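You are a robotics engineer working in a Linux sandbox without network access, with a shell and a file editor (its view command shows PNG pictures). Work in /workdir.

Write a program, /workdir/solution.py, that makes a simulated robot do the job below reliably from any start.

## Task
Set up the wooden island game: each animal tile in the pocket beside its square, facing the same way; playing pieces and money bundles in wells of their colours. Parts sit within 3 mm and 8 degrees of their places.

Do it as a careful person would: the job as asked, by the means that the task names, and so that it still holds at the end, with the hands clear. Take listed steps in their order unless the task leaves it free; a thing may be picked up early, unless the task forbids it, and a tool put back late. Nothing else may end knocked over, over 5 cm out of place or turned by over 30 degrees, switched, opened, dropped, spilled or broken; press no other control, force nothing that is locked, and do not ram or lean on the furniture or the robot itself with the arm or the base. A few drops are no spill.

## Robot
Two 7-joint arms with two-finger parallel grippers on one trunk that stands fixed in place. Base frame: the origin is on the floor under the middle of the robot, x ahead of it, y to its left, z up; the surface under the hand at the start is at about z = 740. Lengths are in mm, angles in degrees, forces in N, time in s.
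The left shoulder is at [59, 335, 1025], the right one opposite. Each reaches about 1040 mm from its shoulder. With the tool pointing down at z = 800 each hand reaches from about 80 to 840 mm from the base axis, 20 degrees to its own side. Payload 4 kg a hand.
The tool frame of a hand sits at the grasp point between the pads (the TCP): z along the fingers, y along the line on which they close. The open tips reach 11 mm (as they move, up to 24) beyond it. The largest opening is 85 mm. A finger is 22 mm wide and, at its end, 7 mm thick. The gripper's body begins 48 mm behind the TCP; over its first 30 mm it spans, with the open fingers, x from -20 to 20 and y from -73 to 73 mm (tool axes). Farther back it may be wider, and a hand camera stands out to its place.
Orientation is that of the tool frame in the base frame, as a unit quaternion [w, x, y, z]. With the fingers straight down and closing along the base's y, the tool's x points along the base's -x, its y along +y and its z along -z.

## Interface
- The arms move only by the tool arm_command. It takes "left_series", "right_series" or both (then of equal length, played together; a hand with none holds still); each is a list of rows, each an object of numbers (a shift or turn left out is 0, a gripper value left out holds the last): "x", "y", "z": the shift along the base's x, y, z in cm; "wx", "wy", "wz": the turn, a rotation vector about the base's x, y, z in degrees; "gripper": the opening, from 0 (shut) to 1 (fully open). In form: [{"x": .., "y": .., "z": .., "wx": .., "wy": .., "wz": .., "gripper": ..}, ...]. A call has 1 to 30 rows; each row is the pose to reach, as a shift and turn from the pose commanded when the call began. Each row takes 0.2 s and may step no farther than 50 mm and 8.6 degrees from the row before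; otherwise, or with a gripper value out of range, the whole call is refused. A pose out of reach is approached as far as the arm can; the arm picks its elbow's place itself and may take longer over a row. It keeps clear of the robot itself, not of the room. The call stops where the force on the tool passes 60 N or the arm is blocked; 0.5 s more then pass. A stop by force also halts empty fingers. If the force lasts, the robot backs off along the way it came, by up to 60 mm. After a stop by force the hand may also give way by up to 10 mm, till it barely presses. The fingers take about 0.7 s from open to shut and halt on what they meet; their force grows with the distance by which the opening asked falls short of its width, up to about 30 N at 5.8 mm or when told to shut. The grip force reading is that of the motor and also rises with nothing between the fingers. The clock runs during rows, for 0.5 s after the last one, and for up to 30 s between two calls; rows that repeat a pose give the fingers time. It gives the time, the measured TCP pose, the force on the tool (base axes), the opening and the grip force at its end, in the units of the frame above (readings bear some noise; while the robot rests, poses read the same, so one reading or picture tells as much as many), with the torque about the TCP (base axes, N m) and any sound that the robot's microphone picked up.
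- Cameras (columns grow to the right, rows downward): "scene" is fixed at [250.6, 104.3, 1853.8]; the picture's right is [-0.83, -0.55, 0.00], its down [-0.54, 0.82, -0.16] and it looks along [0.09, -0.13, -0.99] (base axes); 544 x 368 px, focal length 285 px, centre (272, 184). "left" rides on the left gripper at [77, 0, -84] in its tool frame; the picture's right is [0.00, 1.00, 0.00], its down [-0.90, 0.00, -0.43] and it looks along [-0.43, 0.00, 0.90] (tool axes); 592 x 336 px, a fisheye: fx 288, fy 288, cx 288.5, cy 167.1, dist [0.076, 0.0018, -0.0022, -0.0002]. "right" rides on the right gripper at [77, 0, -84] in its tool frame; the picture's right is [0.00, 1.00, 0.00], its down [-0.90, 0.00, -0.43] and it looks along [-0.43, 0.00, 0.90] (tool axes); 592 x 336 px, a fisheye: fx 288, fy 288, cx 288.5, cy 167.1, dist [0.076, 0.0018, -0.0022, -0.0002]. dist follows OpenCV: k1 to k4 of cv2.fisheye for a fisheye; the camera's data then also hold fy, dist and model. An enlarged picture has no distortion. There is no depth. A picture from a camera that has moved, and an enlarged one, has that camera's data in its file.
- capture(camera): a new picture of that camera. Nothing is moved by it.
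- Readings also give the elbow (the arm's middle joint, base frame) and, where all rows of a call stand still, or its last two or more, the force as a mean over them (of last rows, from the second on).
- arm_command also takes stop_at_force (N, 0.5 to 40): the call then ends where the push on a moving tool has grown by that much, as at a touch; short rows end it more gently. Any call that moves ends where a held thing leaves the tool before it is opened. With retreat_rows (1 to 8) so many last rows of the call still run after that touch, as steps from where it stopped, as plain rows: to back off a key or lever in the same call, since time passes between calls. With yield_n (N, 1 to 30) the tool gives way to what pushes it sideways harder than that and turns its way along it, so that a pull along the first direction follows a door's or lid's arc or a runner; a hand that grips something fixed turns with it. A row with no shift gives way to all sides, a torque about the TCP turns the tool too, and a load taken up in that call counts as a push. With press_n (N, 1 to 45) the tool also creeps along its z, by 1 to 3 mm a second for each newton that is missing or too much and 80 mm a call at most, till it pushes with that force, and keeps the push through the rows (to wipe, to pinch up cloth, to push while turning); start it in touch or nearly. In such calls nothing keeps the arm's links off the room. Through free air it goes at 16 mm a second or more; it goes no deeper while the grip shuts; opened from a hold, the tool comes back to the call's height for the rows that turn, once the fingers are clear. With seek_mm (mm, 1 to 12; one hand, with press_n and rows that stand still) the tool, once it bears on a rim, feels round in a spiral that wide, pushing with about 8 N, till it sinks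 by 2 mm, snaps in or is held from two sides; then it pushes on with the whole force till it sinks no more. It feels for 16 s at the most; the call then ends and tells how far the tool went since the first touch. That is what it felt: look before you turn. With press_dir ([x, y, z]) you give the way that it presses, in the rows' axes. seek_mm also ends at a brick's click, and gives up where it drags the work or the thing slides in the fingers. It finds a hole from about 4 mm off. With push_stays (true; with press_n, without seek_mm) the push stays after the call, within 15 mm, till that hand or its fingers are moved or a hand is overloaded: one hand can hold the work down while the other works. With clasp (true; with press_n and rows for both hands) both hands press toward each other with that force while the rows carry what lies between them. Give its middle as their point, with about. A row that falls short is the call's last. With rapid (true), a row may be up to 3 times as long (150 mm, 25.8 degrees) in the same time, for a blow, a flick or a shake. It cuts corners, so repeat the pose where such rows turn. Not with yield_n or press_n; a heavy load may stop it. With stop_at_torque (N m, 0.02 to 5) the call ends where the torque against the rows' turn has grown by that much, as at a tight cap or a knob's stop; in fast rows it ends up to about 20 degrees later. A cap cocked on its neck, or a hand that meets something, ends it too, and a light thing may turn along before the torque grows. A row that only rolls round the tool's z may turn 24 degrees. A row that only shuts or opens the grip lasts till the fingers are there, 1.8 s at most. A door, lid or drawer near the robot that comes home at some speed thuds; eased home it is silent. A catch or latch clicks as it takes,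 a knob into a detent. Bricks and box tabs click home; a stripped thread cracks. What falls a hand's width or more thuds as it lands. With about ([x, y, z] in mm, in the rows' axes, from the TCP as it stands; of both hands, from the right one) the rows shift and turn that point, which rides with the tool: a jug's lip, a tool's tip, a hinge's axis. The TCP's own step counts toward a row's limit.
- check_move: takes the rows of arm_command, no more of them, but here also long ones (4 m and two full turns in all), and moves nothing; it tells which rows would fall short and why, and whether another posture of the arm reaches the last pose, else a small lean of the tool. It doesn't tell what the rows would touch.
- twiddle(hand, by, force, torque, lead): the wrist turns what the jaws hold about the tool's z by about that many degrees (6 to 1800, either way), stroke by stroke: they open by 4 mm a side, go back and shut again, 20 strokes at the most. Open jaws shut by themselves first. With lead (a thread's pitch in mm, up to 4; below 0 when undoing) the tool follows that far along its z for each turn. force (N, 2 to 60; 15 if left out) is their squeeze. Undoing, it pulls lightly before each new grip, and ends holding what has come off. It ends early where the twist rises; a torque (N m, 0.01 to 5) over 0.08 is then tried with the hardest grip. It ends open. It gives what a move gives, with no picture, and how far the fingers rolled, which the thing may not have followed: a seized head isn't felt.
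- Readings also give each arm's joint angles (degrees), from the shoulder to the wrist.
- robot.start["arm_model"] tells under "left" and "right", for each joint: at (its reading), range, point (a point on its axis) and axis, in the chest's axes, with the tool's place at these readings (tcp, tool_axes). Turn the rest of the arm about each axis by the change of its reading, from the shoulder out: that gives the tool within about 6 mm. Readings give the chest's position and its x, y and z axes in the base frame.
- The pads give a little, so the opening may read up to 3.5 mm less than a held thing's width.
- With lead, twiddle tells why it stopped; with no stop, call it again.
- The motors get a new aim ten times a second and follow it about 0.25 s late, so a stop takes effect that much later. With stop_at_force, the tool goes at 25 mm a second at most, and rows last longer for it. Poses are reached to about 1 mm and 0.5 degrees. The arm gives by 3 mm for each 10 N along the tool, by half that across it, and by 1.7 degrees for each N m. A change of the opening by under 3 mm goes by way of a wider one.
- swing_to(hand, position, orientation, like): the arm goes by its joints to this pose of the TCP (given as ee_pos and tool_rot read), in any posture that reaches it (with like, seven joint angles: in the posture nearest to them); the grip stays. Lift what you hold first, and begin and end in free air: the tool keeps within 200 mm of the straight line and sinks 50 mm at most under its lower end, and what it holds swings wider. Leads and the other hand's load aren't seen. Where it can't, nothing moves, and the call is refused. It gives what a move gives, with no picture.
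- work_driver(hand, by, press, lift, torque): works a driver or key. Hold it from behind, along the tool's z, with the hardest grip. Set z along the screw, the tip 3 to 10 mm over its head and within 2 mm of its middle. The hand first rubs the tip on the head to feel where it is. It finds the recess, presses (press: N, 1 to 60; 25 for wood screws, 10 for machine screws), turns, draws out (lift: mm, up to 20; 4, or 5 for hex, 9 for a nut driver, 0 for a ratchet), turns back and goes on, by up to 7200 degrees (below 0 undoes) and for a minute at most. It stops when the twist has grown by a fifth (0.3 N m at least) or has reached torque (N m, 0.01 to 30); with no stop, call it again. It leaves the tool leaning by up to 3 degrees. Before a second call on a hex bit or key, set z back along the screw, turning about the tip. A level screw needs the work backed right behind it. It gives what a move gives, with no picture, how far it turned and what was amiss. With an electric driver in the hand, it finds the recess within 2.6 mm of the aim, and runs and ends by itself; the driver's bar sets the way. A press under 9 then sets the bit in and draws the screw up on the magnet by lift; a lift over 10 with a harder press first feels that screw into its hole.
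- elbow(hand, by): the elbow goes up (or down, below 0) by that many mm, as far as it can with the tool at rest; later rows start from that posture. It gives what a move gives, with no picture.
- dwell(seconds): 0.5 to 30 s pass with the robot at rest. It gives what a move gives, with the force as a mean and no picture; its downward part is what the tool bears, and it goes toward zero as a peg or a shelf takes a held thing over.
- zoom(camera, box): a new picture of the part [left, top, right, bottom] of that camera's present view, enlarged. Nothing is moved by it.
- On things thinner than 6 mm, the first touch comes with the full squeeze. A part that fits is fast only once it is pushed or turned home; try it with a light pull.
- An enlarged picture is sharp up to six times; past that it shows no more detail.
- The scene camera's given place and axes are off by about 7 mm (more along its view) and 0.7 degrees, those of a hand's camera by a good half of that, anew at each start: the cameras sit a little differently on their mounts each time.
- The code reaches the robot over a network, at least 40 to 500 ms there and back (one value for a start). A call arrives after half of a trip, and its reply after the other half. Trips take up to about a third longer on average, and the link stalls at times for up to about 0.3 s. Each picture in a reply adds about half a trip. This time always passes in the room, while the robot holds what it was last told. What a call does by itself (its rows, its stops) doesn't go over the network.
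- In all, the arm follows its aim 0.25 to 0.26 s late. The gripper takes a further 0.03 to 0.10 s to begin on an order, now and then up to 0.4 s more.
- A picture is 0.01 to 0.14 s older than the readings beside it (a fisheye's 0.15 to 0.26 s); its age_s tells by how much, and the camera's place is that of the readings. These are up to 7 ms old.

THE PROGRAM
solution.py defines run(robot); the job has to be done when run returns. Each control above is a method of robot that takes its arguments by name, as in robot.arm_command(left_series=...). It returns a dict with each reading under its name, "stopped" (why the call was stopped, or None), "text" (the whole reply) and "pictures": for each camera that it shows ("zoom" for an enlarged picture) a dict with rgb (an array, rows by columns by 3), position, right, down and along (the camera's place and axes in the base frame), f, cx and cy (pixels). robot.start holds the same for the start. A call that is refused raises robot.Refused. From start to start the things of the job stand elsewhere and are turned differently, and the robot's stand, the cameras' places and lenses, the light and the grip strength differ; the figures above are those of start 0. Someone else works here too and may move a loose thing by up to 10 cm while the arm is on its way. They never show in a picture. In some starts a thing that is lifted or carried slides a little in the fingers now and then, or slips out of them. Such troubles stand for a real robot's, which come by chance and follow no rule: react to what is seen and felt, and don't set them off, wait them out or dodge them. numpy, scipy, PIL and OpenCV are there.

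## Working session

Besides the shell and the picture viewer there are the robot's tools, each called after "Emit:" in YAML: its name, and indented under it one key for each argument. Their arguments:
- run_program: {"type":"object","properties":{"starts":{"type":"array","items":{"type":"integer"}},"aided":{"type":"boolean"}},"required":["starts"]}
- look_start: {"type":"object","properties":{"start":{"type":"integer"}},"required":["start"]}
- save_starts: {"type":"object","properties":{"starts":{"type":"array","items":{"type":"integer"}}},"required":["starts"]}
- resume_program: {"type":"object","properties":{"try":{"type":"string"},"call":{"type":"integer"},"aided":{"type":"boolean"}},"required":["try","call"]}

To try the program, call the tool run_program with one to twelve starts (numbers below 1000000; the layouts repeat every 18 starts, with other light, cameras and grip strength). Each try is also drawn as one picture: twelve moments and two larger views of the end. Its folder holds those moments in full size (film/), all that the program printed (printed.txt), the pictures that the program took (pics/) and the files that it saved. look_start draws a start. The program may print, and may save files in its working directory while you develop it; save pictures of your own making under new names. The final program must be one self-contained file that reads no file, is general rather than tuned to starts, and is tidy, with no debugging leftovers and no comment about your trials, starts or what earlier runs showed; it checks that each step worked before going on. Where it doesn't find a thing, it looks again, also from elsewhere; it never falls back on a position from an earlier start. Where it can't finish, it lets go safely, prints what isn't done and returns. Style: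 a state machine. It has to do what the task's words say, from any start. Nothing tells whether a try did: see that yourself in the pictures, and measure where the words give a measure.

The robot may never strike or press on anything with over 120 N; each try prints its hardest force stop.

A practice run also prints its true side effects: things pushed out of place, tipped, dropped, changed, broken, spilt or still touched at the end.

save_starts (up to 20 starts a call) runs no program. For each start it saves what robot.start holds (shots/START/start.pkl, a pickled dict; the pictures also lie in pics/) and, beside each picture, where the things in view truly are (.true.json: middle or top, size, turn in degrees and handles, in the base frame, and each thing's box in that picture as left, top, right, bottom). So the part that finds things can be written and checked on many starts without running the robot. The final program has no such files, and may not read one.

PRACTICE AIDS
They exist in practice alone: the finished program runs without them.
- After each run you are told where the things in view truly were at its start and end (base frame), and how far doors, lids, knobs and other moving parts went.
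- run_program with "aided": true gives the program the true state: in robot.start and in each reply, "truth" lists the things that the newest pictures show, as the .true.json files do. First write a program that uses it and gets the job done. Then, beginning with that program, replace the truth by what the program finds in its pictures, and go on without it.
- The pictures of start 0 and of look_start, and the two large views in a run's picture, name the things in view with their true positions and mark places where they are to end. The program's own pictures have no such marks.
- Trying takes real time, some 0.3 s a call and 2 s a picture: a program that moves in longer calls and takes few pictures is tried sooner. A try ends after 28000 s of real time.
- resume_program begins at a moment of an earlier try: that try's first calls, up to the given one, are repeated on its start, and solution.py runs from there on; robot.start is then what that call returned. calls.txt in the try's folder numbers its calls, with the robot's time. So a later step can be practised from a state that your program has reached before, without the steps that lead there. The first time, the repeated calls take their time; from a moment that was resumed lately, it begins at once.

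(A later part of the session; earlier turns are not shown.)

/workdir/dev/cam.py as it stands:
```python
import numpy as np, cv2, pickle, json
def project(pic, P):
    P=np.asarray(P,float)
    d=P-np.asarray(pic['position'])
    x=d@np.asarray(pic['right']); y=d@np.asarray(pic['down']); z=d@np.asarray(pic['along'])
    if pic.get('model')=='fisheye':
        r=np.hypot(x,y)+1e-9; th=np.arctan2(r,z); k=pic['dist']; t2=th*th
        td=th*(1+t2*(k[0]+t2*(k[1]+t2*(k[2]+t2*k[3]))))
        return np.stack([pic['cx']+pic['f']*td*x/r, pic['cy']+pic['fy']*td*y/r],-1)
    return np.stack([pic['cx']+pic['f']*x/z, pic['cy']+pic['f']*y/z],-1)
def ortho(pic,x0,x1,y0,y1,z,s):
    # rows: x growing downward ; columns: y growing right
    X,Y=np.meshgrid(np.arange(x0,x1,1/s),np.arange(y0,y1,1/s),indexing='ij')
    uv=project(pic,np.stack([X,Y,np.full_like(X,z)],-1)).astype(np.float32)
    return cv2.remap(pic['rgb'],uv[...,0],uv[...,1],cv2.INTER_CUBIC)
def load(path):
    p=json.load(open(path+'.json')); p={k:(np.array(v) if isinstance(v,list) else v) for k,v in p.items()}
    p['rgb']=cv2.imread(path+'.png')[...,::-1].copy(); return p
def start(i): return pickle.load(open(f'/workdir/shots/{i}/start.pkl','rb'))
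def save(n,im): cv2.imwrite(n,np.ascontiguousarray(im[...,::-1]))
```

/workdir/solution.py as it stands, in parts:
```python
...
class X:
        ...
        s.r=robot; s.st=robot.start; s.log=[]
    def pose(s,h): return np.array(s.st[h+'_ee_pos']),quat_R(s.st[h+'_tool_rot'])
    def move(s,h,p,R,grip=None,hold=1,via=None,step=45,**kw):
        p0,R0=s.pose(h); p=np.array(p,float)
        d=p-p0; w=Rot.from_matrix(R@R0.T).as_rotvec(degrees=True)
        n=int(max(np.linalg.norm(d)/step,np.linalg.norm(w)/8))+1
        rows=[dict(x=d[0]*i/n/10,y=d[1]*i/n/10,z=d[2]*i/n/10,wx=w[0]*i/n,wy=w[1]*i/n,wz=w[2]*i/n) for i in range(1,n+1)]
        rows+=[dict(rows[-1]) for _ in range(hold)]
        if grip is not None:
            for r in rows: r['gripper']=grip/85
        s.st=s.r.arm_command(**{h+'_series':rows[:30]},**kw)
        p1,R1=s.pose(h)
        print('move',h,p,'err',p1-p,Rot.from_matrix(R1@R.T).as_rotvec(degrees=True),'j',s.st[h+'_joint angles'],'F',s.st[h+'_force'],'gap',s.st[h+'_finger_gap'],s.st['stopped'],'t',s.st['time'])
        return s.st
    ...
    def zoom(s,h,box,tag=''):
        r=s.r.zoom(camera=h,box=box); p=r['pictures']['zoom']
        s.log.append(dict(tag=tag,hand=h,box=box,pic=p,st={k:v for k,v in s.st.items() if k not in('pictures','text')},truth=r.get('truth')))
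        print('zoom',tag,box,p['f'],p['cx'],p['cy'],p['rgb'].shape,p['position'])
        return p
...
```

```bash
cd /workdir; head -c 7000 runs/004_start0/printed.txt; ls runs/004_start0
```

```text
/workdir/runs/004_start0
move left [ 400.  500. 1061.] err [0.1 3.8 1.8] [0. 0. 0.] j [-79.3, 30.2, -82.6, 90.5, 30.0, 85.8, 175.4] F [0.1, 0.1, -0.2] gap 85.3 None t 2.4
{'stopped': None, 'text': 'right hand would fall short: row 1 (row 1: joint 4 at its end (1 is at the shoulder); short by 162.0 mm and 0.0 degrees; no clear posture reaches the last pose from here)', 'right hand would fall short': 'row 1 (row 1: joint 4 at its end (1 is at the shoulder); short by 162.0 mm and 0.0 degrees; no clear posture reaches the last pose from here)', 'pictures': {}}
right hand would fall short: row 1 (row 1: joint 6, 7 at its end (1 is at the shoulder); short by 1.0 mm and 31.0 degrees; another posture of the arm reaches the last pose)
every row is in reach
every row is in reach
right hand would fall short: row 1 (row 1: joint 6, 7 at its end (1 is at the shoulder); short by 1.0 mm and 232.0 degrees; another posture of the arm reaches the last pose)
{'stopped': None, 'text': 'every row is in reach', 'every row is in reach': '', 'pictures': {}}
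move right [ 573.04   20.   1041.05] err [-21.94 -62.9   -5.35] [-0.14 -7.67 -0.09] j [23.7, 55.6, -12.4, 22.8, 0.9, 117.5, 148.1] F [-0.4, 0.1, -1.1] gap 85.4 None t 5.4
[551.2, -43.0, 1035.7] [-0.155, 0.001, 0.988, 0.0] 6.5
[551.2, -43.0, 1035.7] [-0.155, 0.001, 0.988, -0.001] 7.5
[551.2, -43.0, 1035.7] [-0.155, 0.001, 0.988, -0.001] 8.6
[551.2, -43.0, 1035.7] [-0.155, 0.001, 0.988, -0.001] 9.6
zoom test [0, 0, 592, 336] 178.7 281.0 294.6 (592, 592, 3) [ 504.1  -43.3 1138.9]
zoom test [120, 0, 456, 336] 416.2 296.9 293.8 (592, 592, 3) [ 504.1  -43.3 1138.9]
zoom test [120, 0, 456, 200] 417.2 296.9 416.8 (592, 592, 3) [ 504.1  -43.3 1138.9]
zoom test [240, 120, 340, 220] 1677.3 286.8 278.6 (592, 592, 3) [ 504.1  -43.3 1138.9]
zoom test [260, 140, 310, 190] 2208.4 322.9 312.1 (592, 592, 3) [ 504.1  -43.3 1138.9]
zoom test [0, 0, 100, 100] 722.1 1132.5 720.1 (592, 592, 3) [ 504.1  -43.3 1138.9]
move right [498.41  43.41 941.05] err [ 45.79 -72.41  80.85] [  3.42  -6.46 -37.8 ] j [27.6, 56.5, -2.9, 23.0, -5.2, 117.4, 155.9] F [0.0, -0.5, 0.7] gap 85.4 None t 11.3
zoom cal [120, 0, 456, 336] 416.2 296.9 293.8 (592, 592, 3) [ 498.5  -35.6 1125.7]
move right [475.    53.11 941.05] err [ 62.5  -70.71  71.05] [  6.48  -4.61 -71.84] j [31.3, 57.0, 2.2, 23.2, -6.3, 117.2, 166.3] F [0.0, 0.8, -0.6] gap 85.4 None t 12.5
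zoom cal [120, 0, 456, 336] 416.2 296.9 293.8 (592, 592, 3) [ 492.9  -32.5 1115.8]
move right [451.59  43.41 941.05] err [ 66.91 -48.31  56.75] [  7.17  -2.01 -92.42] j [28.8, 59.8, -41.6, 27.6, 35.4, 117.5, 175.0] F [0.2, -0.2, -0.9] gap 85.4 None t 14.4
zoom cal [120, 0, 456, 336] 416.2 296.9 293.8 (592, 592, 3) [ 483.4  -33.8 1102.1]
move right [441.89  20.   941.05] err [ 69.41 -25.    50.75] [   8.44    1.39 -129.6 ] j [26.1, 60.9, -57.8, 33.8, 48.8, 117.3, 175.5] F [-0.1, -0.9, -0.4] gap 85.4 None t 15.6
zoom cal [120, 0, 456, 336] 416.2 296.9 293.8 (592, 592, 3) [ 479.6  -37.8 1096.2]
move right [527.36  20.   936.69] err [-17.16 -25.1   54.31] [ -19.73  -11.87 -127.13] j [24.9, 61.4, -62.6, 35.6, 52.3, 117.4, 175.2] F [-0.5, -0.5, -0.7] gap 85.4 None t 16.4
zoom cal [120, 0, 456, 336] 416.2 296.9 293.8 (592, 592, 3) [ 479.6  -39.8 1094.9]
move right [497.18  98.9  925.72] err [  12.52 -103.7    63.88] [   4.77  -32.72 -118.83] j [24.8, 61.4, -62.6, 36.2, 52.2, 117.0, 175.3] F [-0.4, -0.1, 0.2] gap 85.4 None t 17.3
zoom cal [120, 0, 456, 336] 416.2 296.9 293.8 (592, 592, 3) [ 478.9  -40.1 1093.6]
move right [497.18 -58.9  925.72] err [10.32 51.   58.88] [ -20.26   19.73 -123.66] j [20.8, 63.7, -78.1, 44.3, 64.1, 117.3, 175.2] F [-0.2, -0.6, -0.1] gap 85.4 None t 18.4
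zoom cal [120, 0, 456, 336] 416.2 296.9 293.8 (592, 592, 3) [ 479.3  -49.6 1086.7]
move right [ 331.83 -130.    861.04] err [166.87 117.1  117.86] [  10.66    3.15 -114.48] j [19.1, 64.6, -82.6, 50.0, 67.0, 117.4, 175.3] F [0.3, 0.2, 0.8] gap 85.4 None t 19.3
zoom board [180, 20, 400, 240] 693.0 291.5 401.1 (592, 592, 3) [ 474.   -56.2 1081.2]
move right [331.83 -30.   861.04] err [159.87  15.4  113.46] [  10.73    3.34 -110.99] j [17.9, 65.2, -85.5, 54.3, 68.6, 117.2, 175.3] F [-0.3, 0.0, 0.1] gap 85.4 None t 20.2
zoom board [180, 20, 400, 240] 693.0 291.5 401.1 (592, 592, 3) [ 468.8  -60.  1076.6]
move right [331.83  70.   861.04] err [155.17 -83.   110.96] [  10.63    2.95 -108.92] j [18.1, 65.1, -85.3, 55.9, 68.8, 116.9, 175.7] F [0.6, 0.7, 0.4] gap 85.4 None t 21.1
zoom board [180, 20, 400, 240] 693.0 291.5 401.1 (592, 592, 3) [ 465.3  -58.3 1074.3]
move right [331.83 170.   861.04] err [ 151.27 -180.7   108.66] [  10.48    3.13 -107.37] j [18.2, 66.2, -87.8, 57.1, 70.5, 117.7, 175.5] F [-0.2, -0.4, 0.7] gap 85.4 None t 21.9
zoom board [180, 20, 400, 240] 693.0 291.5 401.1 (592, 592, 3) [ 462.4  -56.6 1071.9]
move right [ 411.83 -130.    861.04] err [ 69.67 117.   106.66] [  11.14    2.6  -105.84] j [17.6, 66.0, -87.8, 59.3, 70.7, 117.0, 175.5] F [0.2, -0.2, 0.0] gap 85.4 None t 22.8
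zoom board [180, 20, 400, 240] 693.0 291.5 401.1 (592, 592, 3) [ 460.6  -59.1 1069.6]
move right [411.83 -30.   861.04] err [ 67.17  16.9  104.16] [  11.09    2.8  -104.86] j [17.4, 66.8, -89.5, 60.4, 71.9, 117.6, 175.2] F [-0.1, -0.3, 0.3] gap 85.4 None t 23.7
zoom board [180, 20, 400, 240] 693.0 291.5 401.1 (592, 592, 3) [ 459.   -59.5 1067.3]
move right [411.83  70.   861.04] err [ 65.57 -83.   102.96] [  10.91    2.86 -103.89] j [17.4, 66.8, -89.5, 61.0, 72.0, 117.4, 175.6] F [-0.1, -0.6, -0.1] gap 85.4 None t 24.6
zoom board [180, 20, 400, 240] 693.0 291.5 401.1 (592, 592, 3) [ 458.5  -59.5 1066. ]
move right [411.83 170.   861.04] err [  63.47 -181.1   102.06] [  11.15    2.9  -103.  ] j [17.3, 66.8, -89.7, 62.0, 72.0, 116.9, 175.6] F [0.2, 0.4, -0.7] gap 85.4 None t 25.5
zoom board [180, 20, 400, 240] 693.0 291.5 401.1 (592, 592, 3) [ 456.9  -58.7 1065. ]
move right [ 491.83 -130.    861.04] err [-16.63 117.   100.56] [  11.49    2.94 -102.03] j [16.8, 67.5, -91.3, 63.2, 73.3, 117.4, 175.4] F [-0.2, 0.0, -0.8] gap 85.4 None t 26.4
zoom board [180, 20, 400, 240] 693.0 291.5 401.1 (592, 592, 3) [ 456.5  -61.4 1063.2]
move right [491.83 -30.   861.04] err [-18.23  16.8   98.16] [  11.45    2.57 -101.15] j [16.9, 67.5, -91.1, 64.0, 73.4, 117.2, 175.6] F [-0.1, 0.0, -0.7] gap 85.4 None t 27.2
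zoom board [180, 20, 400, 240] 693.0 291.5 401.1 (592, 592, 3) [ 455.4  -61.1 1061. ]
move right [491.83  70.   861.04] err [-18.73 -82.5   97.36] [  12.15    2.52 -100.6 ] j [16.6, 67.4, -91.3, 64.9, 73.6, 116.7, 175.4] F [-0.8, 0.1, -0.1] gap 85.4 None t 28.1
zoom board [180, 20, 400, 240] 693.0 291.5 401.1 (592, 592, 3) [ 454.7  -61.2 1059.8]
move right [491.83 170.   861.04] err [ -19.23 -181.8    96.26] [  11.93    2.63 -100.14] j [16.8, 68.1, -92.4, 65.2, 74.6, 117.3, 175.4] F [0.3, 1.3, 0.8] gap 85.4 None t 29.0
zoom board [180, 20, 400, 240] 693.0 291.5 401.1 (592, 592, 3) [ 454.3  -60.2 1058.5]
move right [683.78  40.   828.17] err [-211.28  -51.9   128.23] [  -5.97  -12.37 -100.4calls.txt
film
film.png
pics
printed.txt
solution.py
x1.pkl
```

```bash
cd /workdir; cat > dev/xbase.py <<'EOF'
import numpy as np, cv2, pickle, os, time
from scipy.spatial.transform import Rotation as Rot
np.set_printoptions(precision=2,suppress=True,linewidth=160)
def quat_R(q): return Rot.from_quat([q[1],q[2],q[3],q[0]]).as_matrix()
def R_quat(R):
    q=Rot.from_matrix(R).as_quat(); return [float(q[3]),float(q[0]),float(q[1]),float(q[2])]
def rv(w): return cv2.Rodrigues(np.asarray(w,float))[0]
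def ori(head,pitch=0,roll=0):
    # head: direction of camera side; pitch>0: fingers lean toward the camera side
    return Rot.from_euler('ZYX',[head,-pitch,roll],degrees=True).as_matrix()@np.diag([1.,-1,-1])
CAM=np.array([77,0,-84.]); CAX=np.array([-0.4312,0,0.9023])
class Kin:
    def __init__(s,st,h):
        m=st['arm_model'][h]; C=np.array(st['chest axes']).T; c=np.array(st['chest position'])
        s.at=np.array(m['at']); s.lim=np.array(m['range']); s.pt=np.array(m['point'])@C.T+c; s.ax=np.array(m['axis'])@C.T
        s.ax/=np.linalg.norm(s.ax,axis=1)[:,None]
        s.p0=C@m['tcp']+c; s.R0=Rot.from_matrix(C@np.array(m['tool_axes']).T).as_matrix(); s.sign=1 if h=='right' else -1
    def fk(s,q):
        R=np.eye(3); t=np.zeros(3); A=[];P=[]
        for a,p,d in zip(s.ax,s.pt,np.radians(q-s.at)):
            A.append(R@a); P.append(R@p+t); r=rv(a*d); t=t+R@(p-r@p); R=R@r
        return R@s.p0+t,R@s.R0,np.array(A),np.array(P)
    def ik(s,p,R,j3=-20):
        w=p-309.5*R[:,2]-s.pt[1]; az=np.degrees(np.arctan2(w[1],w[0])); d=np.linalg.norm(w)
        j4=180-np.degrees(np.arccos(np.clip((421**2+314**2-d*d)/(2*421*314),-.99,1)))
        j2=90-np.degrees(np.arcsin(w[2]/d))-np.degrees(np.arcsin(min(1,314*np.sin(np.radians(j4))/d)))
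        hd=np.degrees(np.arctan2(R[1,0],R[0,0]))
        q=np.array([s.sign*az+j3*0.7,j2,j3,j4,0,180-j2-j4,(s.sign*(hd-az)+180)%360-180])
        free=[0,1,3,4,5,6]
        for i in range(40):
            pp,RR,A,P=s.fk(q); e=np.r_[p-pp,300*cv2.Rodrigues(R@RR.T)[0].ravel()]
            if np.abs(e).max()<0.5: 
                return (q+180)%360-180
            J=np.vstack([np.cross(A,pp-P).T,300*A.T])[:,free]
            dq=np.degrees(np.linalg.solve(J.T@J+100*np.eye(6),J.T@e)); q[free]+=dq*min(1,20/np.abs(dq).max())
        return None
class X:
    def __init__(s,robot):
        s.r=robot; s.st=robot.start; s.log=[]; s.kin={h:Kin(robot.start,h) for h in('left','right')}
    def pose(s,h): return np.array(s.st[h+'_ee_pos']),quat_R(s.st[h+'_tool_rot'])
    def rep(s,w,h,p,R):
        p1,R1=s.pose(h)
        print(w,h,p,'err',p1-p,Rot.from_matrix(R1@R.T).as_rotvec(degrees=True),'j',s.st[h+'_joint angles'],'F',s.st[h+'_force'],'gap',s.st[h+'_finger_gap'],s.st['stopped'],'t',s.st['time'])
    def swing(s,h,p,R):
        p=np.array(p,float); q=s.kin[h].ik(p,R); print('like',q); t=time.time()
        try: s.st=s.r.swing_to(hand=h,position=p.tolist(),orientation=R_quat(R),**({} if q is None else dict(like=q.tolist())))
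        except s.r.Refused as e: print('refused',e)
        s.rep('swing %.1f'%(time.time()-t),h,p,R)
    def move(s,h,p,R,grip=None,hold=1,step=45,**kw):
        p0,R0=s.pose(h); p=np.array(p,float); t=time.time()
        d=p-p0; w=Rot.from_matrix(R@R0.T).as_rotvec(degrees=True)
        n=int(max(np.linalg.norm(d)/step,np.linalg.norm(w)/8))+1
        rows=[dict(x=d[0]*i/n/10,y=d[1]*i/n/10,z=d[2]*i/n/10,wx=w[0]*i/n,wy=w[1]*i/n,wz=w[2]*i/n) for i in range(1,n+1)]
        rows+=[dict(rows[-1]) for _ in range(hold)]
        if grip is not None:
            for r in rows: r['gripper']=grip/85
        s.st=s.r.arm_command(**{h+'_series':rows[:30]},**kw)
        s.rep('move %.1f'%(time.time()-t),h,p,R)
        return s.st
    def dwell(s,t=0.5):
        s.st=s.r.dwell(seconds=t); return s.st
    def aim(s,h,target,dist,R,swing=False,**kw):
        cam=np.array(target,float)-dist*(R@CAX)
        if swing: return s.swing(h,cam-R@CAM,R)
        return s.move(h,cam-R@CAM,R,**kw)
    def zoom(s,h,box,tag=''):
        t=time.time();r=s.r.zoom(camera=h,box=box); p=r['pictures']['zoom']
        s.log.append(dict(tag=tag,hand=h,box=box,pic=p,st={k:v for k,v in s.st.items() if k not in('pictures','text')},truth=r.get('truth')))
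        print('zoom %.1f'%(time.time()-t),len(s.log)-1,tag,box,p['f'],p['cx'],p['cy'],p['rgb'].shape,p['position'])
        return p
    def save(s,name):
        pickle.dump(s.log,open(name,'wb'))
EOF
cat > dev/x1.py <<'EOF'
def run(robot):
    x=X(robot)
    x.swing('left',[350,600,1061],ori(60))
    c=[475,20,750]
    for yaw in (135,90,30,-30,-90):
        x.aim('right',c,300,ori(yaw,25.5 if abs(yaw-40)<80 else 10),swing=True); x.dwell()
        x.zoom('right',[120,0,456,336],'cal')
    x.aim('right',c,300,ori(0,0),hold=3)
    x.zoom('right',[120,0,456,336],'cal')
    x.aim('right',c,300,ori(0,10,25),hold=3)
    x.zoom('right',[120,0,456,336],'cal')
    x.aim('right',c,300,ori(0,10,-25),hold=3)
    x.zoom('right',[120,0,456,336],'cal')
    for cx in (395,475,555):
        for cy in (-130,-30,70,170):
            x.aim('right',[cx-30,cy,750],220,ori(0,25.5),hold=3)
            x.zoom('right',[190,20,390,220],'board')
    x.aim('right',[690,40,750],180,ori(0,25),hold=3); x.zoom('right',[200,60,380,240],'bundle')
    x.aim('right',[690,40,750],180,ori(0,-5),hold=3); x.zoom('right',[200,60,380,240],'bundle')
    x.aim('right',[703,-104,760],180,ori(0,0),hold=3); x.zoom('right',[238,117,338,217],'piece')
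    x.aim('right',[703,-104,760],180,ori(0,60),hold=3); x.zoom('right',[238,117,338,217],'piece')
    x.aim('right',[585,-285,760],180,ori(0,25.5),hold=3); x.zoom('right',[200,60,380,240],'bundle')
    x.aim('right',[395,-253,762],180,ori(0,25.5),hold=3); x.zoom('right',[220,97,360,237],'tile')
    x.aim('right',[395,-253,762],150,ori(0,0),hold=3); x.zoom('right',[220,97,360,237],'tile')
    x.aim('right',[395,-253,762],200,ori(-90,0),hold=3); x.zoom('right',[170,20,410,237],'tray')
    x.aim('right',[500,-400,762],350,ori(0,25.5),hold=3); x.zoom('right',[120,0,456,336],'bin')
    x.aim('right',[600,-300,762],350,ori(0,25.5),hold=3); x.zoom('right',[120,0,456,336],'bin')
    x.aim('right',[600,-550,762],350,ori(0,25.5),hold=3); x.zoom('right',[120,0,456,336],'bin')
    # finger length by touch
    for g in (85,60,50,40,30,18,0):
        x.move('right',[400,-520,790 if g<85 else 900],ori(0),grip=g,hold=4)
        if g==85: x.move('right',[400,-520,790],ori(0),grip=g,hold=4)
        x.zoom('right',[120,0,456,336],'fingers')
        x.move('right',[400,-520,745],ori(0),step=3,hold=0,stop_at_force=3)
        x.dwell(); print('touch',g,x.st['right_ee_pos'],x.st['right_force'],x.st['right_finger_gap'])
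        x.move('right',[400,-520,790],ori(0))
    x.save('x1.pkl')
EOF
cat dev/xbase.py dev/x1.py > solution.py
```

```text
(no output)
```

Emit:
run_program:
  starts: [0]
  aided: true

```text
start 0: the program ran to its end; ended at 153 s after 104 calls; force stops 0; side effects: none; picture: runs/005_start0/film.png
truly, at the start (base frame, mm): pink moth tile middle [483.0, 451.0, 746.0], turned -25.0 degrees; purple squid tile middle [475.0, -253.0, 755.0], turned -88.0 degrees; blue whale tile middle [315.0, 293.0, 755.0], turned -92.0 degrees; green turtle tile middle [395.0, -253.0, 755.0], turned -87.0 degrees; orange carp tile middle [382.0, 296.0, 755.0], turned -90.0 degrees; grey heron tile middle [315.0, -253.0, 755.0], turned -89.0 degrees; yellow fish tile middle [516.0, -328.0, 755.0], turned -178.0 degrees; teal starfish tile middle [326.0, 406.0, 755.0], turned 24.0 degrees; red beetle tile middle [459.0, -422.0, 746.0], turned -69.0 degrees; beige crab tile middle [475.0, 293.0, 755.0], turned -93.0 degrees; brown snail tile middle [404.0, 436.0, 746.0], turned 81.0 degrees; black hen tile middle [348.0, -428.0, 746.0], turned 23.0 degrees; red playing piece middle [703.0, -104.0, 760.0], turned 54.0 degrees; yellow playing piece middle [750.0, 255.0, 760.0], turned 97.0 degrees; green playing piece middle [725.0, -16.0, 760.0], turned -7.0 degrees; blue playing piece middle [592.0, 289.0, 769.0], turned 7.0 degrees
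truly, at the end (base frame, mm): pink moth tile middle [483.0, 451.0, 746.0], turned -25.0 degrees; purple squid tile middle [475.0, -253.0, 755.0], turned -88.0 degrees; blue whale tile middle [315.0, 293.0, 755.0], turned -92.0 degrees; green turtle tile middle [395.0, -253.0, 755.0], turned -87.0 degrees; orange carp tile middle [382.0, 296.0, 755.0], turned -90.0 degrees; grey heron tile middle [315.0, -253.0, 755.0], turned -89.0 degrees; yellow fish tile middle [516.0, -328.0, 755.0], turned -178.0 degrees; teal starfish tile middle [326.0, 406.0, 755.0], turned 24.0 degrees; red beetle tile middle [459.0, -422.0, 746.0], turned -69.0 degrees; beige crab tile middle [475.0, 293.0, 755.0], turned -93.0 degrees; brown snail tile middle [404.0, 436.0, 746.0], turned 81.0 degrees; black hen tile middle [348.0, -428.0, 746.0], turned 23.0 degrees; red playing piece middle [703.0, -104.0, 760.0], turned 54.0 degrees; yellow playing piece middle [750.0, 255.0, 760.0], turned 97.0 degrees; green playing piece middle [725.0, -16.0, 760.0], turned -7.0 degrees; blue playing piece middle [592.0, 289.0, 769.0], turned 7.0 degrees
] [-0.46  0.11  0.  ] j [-68.4, 53.4, -63.0, 115.5, 62.4, 54.4, -29.0] F [0.9, 0.1, -0.4] gap 40.4 None t 133.2
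move 1.0 right [ 400. -520.  790.] err [ 0.1 -0.4 -0.3] [0.11 0.   0.  ] j [-68.7, 53.9, -63.0, 115.0, 62.0, 54.4, -28.2] F [1.3, -0.5, -0.3] gap 30.6 None t 134.8
zoom 1.9 35 fingers [120, 0, 456, 336] 416.2 296.9 293.8 (592, 592, 3) [ 477.1 -521.3  873.4]
move 2.4 right [ 400. -520.  745.] err [ 1.3  0.3 18.5] [0.11 0.11 0.  ] j [-67.0, 56.5, -60.0, 115.7, 66.2, 52.0, -31.2] F [-0.2, 0.6, 1.0] gap 30.6 stopped in row 11 (right hand): the force on the tool changed by as much as was asked; the commanded pose now lies on the row's line, as far along as the tool got t 137.6
touch 30 [401.2, -519.8, 763.5] [0.6, 0.2, -0.6] 30.2
move 0.8 right [ 400. -520.  790.] err [-0.5  0.9 -0.9] [ 0.   -0.11  0.  ] j [-68.5, 53.5, -62.7, 115.5, 62.3, 53.8, -28.6] F [0.1, -0.1, 0.3] gap 30.5 None t 139.7
move 1.3 right [ 400. -520.  790.] err [-0.3 -1.2  1.1] [ 0.   -0.11  0.  ] j [-68.8, 53.4, -62.9, 115.2, 61.9, 54.1, -28.0] F [0.4, -0.5, -0.5] gap 18.5 None t 141.2
zoom 1.7 36 fingers [120, 0, 456, 336] 416.2 296.9 293.8 (592, 592, 3) [ 476.3 -521.3  875.5]
move 2.0 right [ 400. -520.  745.] err [-0.4  0.4 19.1] [ 0.   -0.11  0.  ] j [-67.1, 56.1, -59.9, 116.2, 66.3, 51.6, -31.4] F [-0.6, 0.2, 0.0] gap 18.5 stopped in row 11 (right hand): the force on the tool changed by as much as was asked; the commanded pose now lies on the row's line, as far along as the tool got t 144.2
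touch 18 [399.8, -519.7, 764.1] [-0.3, 0.2, 0.1] 18.5
move 0.9 right [ 400. -520.  790.] err [-0.5 -1.1 -0.8] [-0.11 -0.23  0.  ] j [-68.7, 53.5, -62.5, 115.4, 62.2, 53.7, -28.3] F [1.0, 0.0, 0.0] gap 18.5 None t 146.2
move 1.3 right [ 400. -520.  790.] err [-0.1  0.4  0.7] [0.11 0.46 0.  ] j [-68.2, 53.6, -62.6, 114.7, 61.3, 54.7, -27.8] F [0.3, 0.0, -0.3] gap 0.2 None t 147.8
zoom 1.8 37 fingers [120, 0, 456, 336] 416.2 296.9 293.8 (592, 592, 3) [ 477.8 -520.   873.9]
move 2.8 right [ 400. -520.  745.] err [-0.3  0.7 18.8] [0.11 0.11 0.11] j [-66.9, 56.1, -59.7, 115.9, 65.9, 51.7, -31.0] F [0.6, 0.5, 0.4] gap 0.2 stopped in row 11 (right hand): the force on the tool changed by as much as was asked; the commanded pose now lies on the row's line, as far along as the tool got t 150.7
touch 0 [400.4, -520.2, 763.8] [0.0, 0.4, 0.8] 0.2
move 1.1 right [ 400. -520.  790.] err [0.5 0.9 1.3] [0.11 0.11 0.11] j [-68.3, 53.3, -62.6, 115.0, 61.4, 54.1, -27.8] F [0.0, -0.8, 0.4] gap 0.2 None t 152.7
```

```bash
cd /workdir; head -n 75 runs/005_start0/printed.txt | cut -c1-190; grep touch runs/005_start0/printed.txt
```

```text
like [-58.79  13.4  -20.    89.27   4.65  78.15 -21.66]
swing 6.7 left [ 350.  600. 1061.] err [-0.2  0.   0.4] [-0.06  0.1  -0.1 ] j [-56.6, 13.2, -17.2, 89.3, 4.0, 78.3, -20.9] F [-0.6, 0.7, 0.3] gap 85.3 None t 9.9
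like [ 25.62  38.82 -20.    73.41   2.56  70.13  92.6 ]
swing 2.7 right [461.46  33.54 942.95] err [0.04 0.36 0.15] [-0.03  0.08 -0.2 ] j [24.7, 39.2, -21.9, 73.2, 3.9, 70.3, 91.4] F [-0.4, 0.1, -1.1] gap 85.4 None t 13.3
zoom 2.1 0 cal [120, 0, 456, 336] 416.2 296.9 293.8 (592, 592, 3) [ 418.6   76.6 1039.3]
like [ 10.17  29.2  -20.    96.36 -18.3   45.51  74.85]
swing 1.6 right [475.   -13.11 941.05] err [-0.1  -0.59  0.15] [-0.1   0.24  0.05] j [9.4, 29.5, -21.1, 96.1, -17.5, 45.7, 74.2] F [0.4, -0.7, -0.1] gap 85.4 None t 16.5
zoom 1.8 1 cal [120, 0, 456, 336] 416.2 296.9 293.8 (592, 592, 3) [ 475.3   19.2 1049.7]
like [ 29.06  20.8  -20.   109.98  30.05  28.74 -40.13]
swing 4.4 right [446.32   3.44 941.05] err [ 0.38 -0.14  0.05] [-0.08  0.11  0.18] j [29.6, 20.7, -19.1, 109.9, 28.9, 28.6, -38.9] F [0.4, 0.4, -0.4] gap 85.4 None t 24.2
zoom 1.8 2 cal [120, 0, 456, 336] 416.2 296.9 293.8 (592, 592, 3) [ 475.5   19.3 1049.8]
like [  45.83   35.89  -20.     84.35   40.36   68.49 -110.07]
swing 2.9 right [446.32  36.56 941.05] err [-0.12  0.34 -0.15] [ 0.17  0.09 -0.04] j [46.4, 35.7, -18.8, 84.4, 39.5, 67.9, -109.5] F [-0.3, 0.0, -0.7] gap 85.4 None t 29.6
zoom 1.7 3 cal [120, 0, 456, 336] 416.2 296.9 293.8 (592, 592, 3) [ 475.3   19.2 1049.9]
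like [  32.55   41.27  -20.     68.68   19.9    80.28 -143.57]
swing 1.6 right [475.     0.85 942.95] err [ 0.   -0.45  0.15] [ 0.02 -0.24  0.1 ] j [32.8, 41.2, -19.5, 68.9, 19.7, 80.0, -143.5] F [-0.3, 0.4, 0.0] gap 85.4 None t 33.3
zoom 1.9 4 cal [120, 0, 456, 336] 416.2 296.9 293.8 (592, 592, 3) [ 474.8  -61.  1039. ]
move 2.2 right [527.36  20.   936.69] err [-0.56  0.8   0.01] [-0.34  0.23 -0.11] j [18.4, 49.0, -42.6, 62.7, 31.5, 79.2, -56.4] F [1.4, 0.4, -0.2] gap 85.4 None t 38.0
zoom 2.1 5 cal [120, 0, 456, 336] 416.2 296.9 293.8 (592, 592, 3) [ 604.5   20.6 1020.4]
move 1.3 right [497.18 -58.9  925.72] err [-1.98 -1.5  -0.12] [ 0.07 -0.31 -0.16] j [-19.3, 38.6, -60.5, 105.7, 29.3, 33.4, -48.1] F [-0.3, -0.6, -0.2] gap 85.4 None t 40.1
zoom 1.8 6 cal [120, 0, 456, 336] 416.2 296.9 293.8 (592, 592, 3) [ 557.   -96.8 1014.2]
move 1.7 right [497.18  98.9  925.72] err [2.82 0.4  1.28] [0.07 0.15 0.08] j [49.1, 63.3, -25.0, 32.0, 42.5, 104.8, -62.0] F [0.3, 0.2, 0.2] gap 85.4 None t 43.0
zoom 1.9 7 cal [120, 0, 456, 336] 416.2 296.9 293.8 (592, 592, 3) [ 562.7  134.3 1015.1]
move 2.0 right [ 331.83 -130.    861.04] err [ 3.37  0.8  -0.14] [0.22 0.09 0.05] j [43.1, 17.2, -13.4, 139.4, 72.3, 25.8, -122.5] F [0.3, -0.6, -0.3] gap 85.4 None t 46.3
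zoom 1.9 8 board [190, 20, 390, 220] 767.7 291.0 440.0 (592, 592, 3) [ 368.6 -130.2  969.7]
move 1.2 right [331.83 -30.   861.04] err [-2.43 -0.5  -0.14] [-0.22 -0.15 -0.05] j [51.3, 25.2, -18.5, 125.0, 60.4, 36.9, -119.1] F [0.6, 0.7, 0.5] gap 85.4 None t 48.2
zoom 1.7 9 board [190, 20, 390, 220] 767.7 291.0 440.0 (592, 592, 3) [362.2 -30.5 969.7]
move 1.4 right [331.83  70.   861.04] err [-1.53  0.6  -3.44] [ 0.03  0.32 -0.11] j [56.6, 34.3, -20.5, 107.7, 53.9, 45.9, -114.1] F [-0.2, 0.3, 0.5] gap 85.4 None t 50.0
zoom 1.8 10 board [190, 20, 390, 220] 767.7 291.0 440.0 (592, 592, 3) [364.   70.2 966.4]
move 1.2 right [331.83 170.   861.04] err [0.97 0.3  0.26] [ 0.   -0.15  0.  ] j [60.9, 43.7, -22.9, 87.9, 51.1, 56.7, -108.7] F [-0.3, 0.3, -0.4] gap 85.4 None t 51.9
zoom 1.9 11 board [190, 20, 390, 220] 767.7 291.0 440.0 (592, 592, 3) [365.2 169.8 970.4]
move 1.6 right [ 411.83 -130.    861.04] err [-1.23  0.    0.96] [ 0.11 -0.15  0.03] j [33.0, 21.2, -11.9, 131.2, 69.9, 23.1, -107.9] F [1.0, -0.5, -0.4] gap 85.4 None t 54.6
zoom 1.7 12 board [190, 20, 390, 220] 767.7 291.0 440.0 (592, 592, 3) [ 443.4 -130.5  970.8]
move 1.2 right [411.83 -30.   861.04] err [-1.93  0.7  -1.94] [-0.22 -0.15 -0.05] j [41.7, 28.8, -16.9, 117.7, 59.7, 34.1, -106.3] F [0.2, 1.0, -0.3] gap 85.4 None t 56.5
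zoom 1.7 13 board [190, 20, 390, 220] 767.7 291.0 440.0 (592, 592, 3) [442.8 -29.6 968.2]
move 1.1 right [411.83  70.   861.04] err [-0.33 -1.    0.36] [-0.03 -0.04  0.11] j [47.3, 36.9, -20.8, 101.6, 54.2, 44.8, -103.2] F [0.7, -0.2, -0.3] gap 85.4 None t 58.3
zoom 1.8 14 board [190, 20, 390, 220] 767.7 291.0 440.0 (592, 592, 3) [444.6  68.6 970.3]
move 1.2 right [411.83 170.   861.04] err [1.77 0.4  1.06] [-0.03 -0.04  0.11] j [54.2, 46.3, -21.4, 81.5, 49.7, 55.2, -97.9] F [0.3, 0.0, 0.5] gap 85.4 None t 60.2
zoom 1.7 15 board [190, 20, 390, 220] 767.7 291.0 440.0 (592, 592, 3) [446.5 169.9 971.1]
move 1.8 right [ 491.83 -130.    861.04] err [1.57 0.7  2.36] [0.11 0.09 0.03] j [21.6, 27.2, -15.8, 119.3, 61.0, 24.2, -89.0] F [0.6, 0.3, 1.3] gap 85.4 None t 62.9
zoom 1.7 16 board [190, 20, 390, 220] 767.7 291.0 440.0 (592, 592, 3) [ 526.8 -130.4  972.3]
move 1.4 right [491.83 -30.   861.04] err [-4.03 -0.7   0.36] [ 0.03  0.09 -0.11] j [31.9, 33.4, -19.2, 108.3, 56.9, 34.8, -93.3] F [0.1, 0.0, -0.4] gap 85.4 None t 64.9
zoom 1.8 17 board [190, 20, 390, 220] 767.7 291.0 440.0 (592, 592, 3) [521.  -31.2 969.8]
move 1.1 right [491.83  70.   861.04] err [ 5.17 -0.7  -2.54] [ 0.05  0.09 -0.22] j [40.1, 41.8, -20.4, 91.7, 52.0, 44.8, -91.1] F [0.0, -0.3, 0.3] gap 85.4 None t 66.7
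zoom 1.7 18 board [190, 20, 390, 220] 767.7 291.0 440.0 (592, 592, 3) [530.1  68.7 967.3]
move 1.6 right [491.83 170.   861.04] err [ 1.07 -0.2  -0.24] [-0.08  0.09  0.34] j [47.6, 50.8, -22.5, 72.3, 49.3, 56.2, -87.7] F [-0.2, 0.6, 0.1] gap 85.4 None t 68.6
zoom 1.7 19 board [190, 20, 390, 220] 767.7 291.0 440.0 (592, 592, 3) [526.  170.  969.6]
move 1.4 right [657.42  40.   821.33] err [-3.02  2.4   2.67] [ 0.14 -0.07 -0.09] j [27.5, 55.1, -22.9, 70.9, 50.2, 46.1, -71.0] F [-0.5, 0.4, 0.1] gap 85.4 None t 70.8
zoom 2.0 20 bundle [200, 60, 380, 240] 889.3 290.6 354.4 (592, 592, 3) [688.2  41.8 932.4]
move 1.6 right [697.45  40.   828.06] err [-8.25 -2.9  -2.16] [-0.11 -5.57  0.12] j [29.5, 80.6, -35.9, 3.9, 36.0, 95.9, -31.6] F [-0.1, 0.0, -0.1] gap 85.4 None t 73.0
zoom 1.8 21 bundle [200, 60, 380, 240] 889.3 290.6 354.4 (592, 592, 3) [765.1  37.2 910.7]
move 1.5 right [ 703.62 -104.    838.41] err [ 2.18  2.3  -3.81] [ 0.11  0.23 -0.34] j [10.6, 67.4, -33.8, 37.0, 31.2, 81.2, -30.8] F [0.6, 0.4, -0.3] gap 85.4 None t 75.3
zoom 1.8 22 piece [238, 117, 338, 217] 1677.3 298.8 296.5 (592, 592, 3) [ 783.  -102.6  918.2]
move 3.0 right [ 635.4  -104.    799.74] err [-0.7  -1.8   1.36] [-0.06  0.1   0.1 ] j [81.9, 88.3, 76.5, 120.3, 27.0, -40.0, -107.6] F [-0.4, -0.3, -0.3] gap 85.4 None t 79.9
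zoom 1.8 23 piece [238, 117, 338, 217] 1677.3 298.8 296.5 (592, 592, 3) [ 600.2 -106.5  909.5]
move 1.5 right [ 551.8  -285.    831.04] err [-0.9   1.    3.86] [-0.05 -0.38  0.22] j [53.6, 50.7, 73.1, 123.3, 88.9, -46.1, -105.9] F [-0.8, 0.3, 0.8] gap 85.4 None t 82.4
zoom 1.7 24 bundle [200, 60, 380, 240] 889.3 290.6 354.4 (592, 592, 3) [ 583.2 -284.3  944. ]
move 3.9 right [ 361.8  -253.    833.04] err [36.7  -5.5  -0.94] [-0.09  0.32 -0.14] j [-25.4, 37.0, -62.6, 145.0, 104.3, 44.1, -123.1] F [1.1, -0.2, -0.6] gap 85.4 None t 88.9
zoom 1.7 25 tile [220, 97, 360, 237] 1179.9 289.2 296.1 (592, 592, 3) [ 432.  -258.9  940.5]
move 1.6 right [ 382.68 -253.    813.35] err [-0.28  0.4  -1.14] [0.   0.11 0.11] j [-30.1, 46.7, -65.8, 124.7, 59.3, 50.5, -73.5] F [0.2, -0.4, 0.0] gap 85.4 None t 91.1
zoom 1.7 26 tile [220, 97, 360, 237] 1179.9 289.2 296.1 (592, 592, 3) [ 459.4 -253.1  896.2]
move 2.3 right [ 395.   -262.24  858.46] err [ 1.3  -0.36 -1.96] [-0.32 -0.   -0.16] j [-24.5, 30.5, -49.3, 120.3, 34.1, 44.2, -136.7] F [1.1, 0.0, -0.6] gap 85.4 None t 94.8
zoom 1.8 27 tray [170, 20, 410, 237] 630.1 291.7 396.0 (592, 592, 3) [ 395.9 -339.4  940.8]
move 2.7 right [ 466.92 -400.   1003.05] err [-0.82  0.3   1.35] [ 0.11 -0.04  0.03] j [-82.6, 33.1, -98.4, 117.7, 50.9, 50.0, -37.9] F [-0.3, -0.7, 0.0] gap 85.4 None t 98.5
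zoom 1.9 28 bin [120, 0, 456, 336] 416.2 296.9 293.8 (592, 592, 3) [ 499.1 -400.2 1113.3]
move 1.9 right [ 566.92 -300.   1003.05] err [3.18 0.2  3.95] [ 0.11 -0.04  0.03] j [-45.5, 33.4, -76.5, 102.5, 54.2, 53.8, -49.5] F [0.3, 0.0, 0.0] gap 85.4 None t 100.6
zoom 1.9 29 bin [120, 0, 456, 336] 416.2 296.9 293.8 (592, 592, 3) [ 603.  -300.1 1115.8]
move 1.7 right [ 566.92 -550.   1003.05] err [-1.52  2.2  -4.25] [-0.11  0.09 -0.03] j [-74.5, 47.1, -83.2, 94.0, 54.3, 57.7, -16.2] F [-0.8, -0.7, -0.4] gap 85.4 None t 103.1
zoom 1.9 30 bin [120, 0, 456, 336] 416.2 296.9 293.8 (592, 592, 3) [ 598.7 -548.  1107.6]
move 1.9 right [ 400. -520.  900.] err [ 1.2 -0.4  0.2] [ 0.23 -0.11 -0.11] j [-75.7, 46.4, -77.5, 108.1, 49.2, 68.5, -19.4] F [-0.3, 0.0, -0.1] gap 85.4 None t 105.6
move 1.7 right [ 400. -520.  790.] err [-1.5 -0.1 -1.6] [-0.23  0.23 -0.11] j [-69.2, 55.3, -64.8, 115.3, 63.8, 56.2, -30.0] F [0.4, -1.1, 0.9] gap 85.4 None t 107.5
zoom 2.1 31 fingers [120, 0, 456, 336] 416.2 296.9 293.8 (592, 592, 3) [ 475.8 -520.2  871.9]
move 2.8 right [ 400. -520.  745.] err [-1.5 -2.   5.8] [ 0.11 -0.11  0.46] j [-67.7, 59.0, -60.5, 116.4, 69.8, 52.5, -33.0] F [0.4, 0.3, 0.2] gap 85.4 stopped in row 15 (right hand): the fo
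touch 85 [398.4, -522.3, 750.8] [0.4, 0.2, 0.2] 85.4
move 0.7 right [ 400. -520.  790.] err [ 0.8 -0.3  0.6] [-0.34  0.   -0.11] j [-68.8, 54.5, -64.2, 115.2, 63.3, 55.6, -29.8] F [0.9, 0.3, -0.9] gap 85.4 None t 113.3
touch 85 [398.4, -522.3, 750.8] [0.4, 0.2, 0.2] 85.4
touch 60 [398.7, -520.1, 758.8] [-0.1, 0.6, 0.3] 60.4
touch 50 [399.7, -521.1, 761.0] [0.4, 0.0, -0.5] 50.4
touch 40 [399.8, -520.7, 762.7] [0.4, 0.6, 0.9] 40.2
touch 30 [401.2, -519.8, 763.5] [0.6, 0.2, -0.6] 30.2
touch 18 [399.8, -519.7, 764.1] [-0.3, 0.2, 0.1] 18.5
touch 0 [400.4, -520.2, 763.8] [0.0, 0.4, 0.8] 0.2
```

```bash
cd /workdir/dev; cat >> cam.py <<'EOF'
def sheet(ims,n,name,scale=1,labels=None):
    ims=[cv2.resize(i,None,fx=scale,fy=scale,interpolation=cv2.INTER_AREA) if scale!=1 else i.copy() for i in ims]
    h=max(i.shape[0] for i in ims); w=max(i.shape[1] for i in ims)
    out=np.zeros((h*((len(ims)+n-1)//n),w*n,3),np.uint8)
    for k,i in enumerate(ims):
        if i.ndim==2: i=np.dstack([i]*3)
        i=np.ascontiguousarray(i)
        if labels is not None: cv2.putText(i,str(labels[k]),(4,16),0,0.5,(255,255,0),1,cv2.LINE_AA)
        out[k//n*h:k//n*h+i.shape[0],k%n*w:k%n*w+i.shape[1]]=i
    save(name,out)
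EOF
python3 -c "
from cam import *
L=pickle.load(open('../runs/005_start0/x1.pkl','rb'))
sheet([L[i]['pic']['rgb'] for i in (20,21,22,23,24,26)],3,'/tmp/a.png',0.85)
sheet([L[i]['pic']['rgb'] for i in (27,28,29,30,31,34)],3,'/tmp/b.png',0.85)
"
```

```text
(no output)
```

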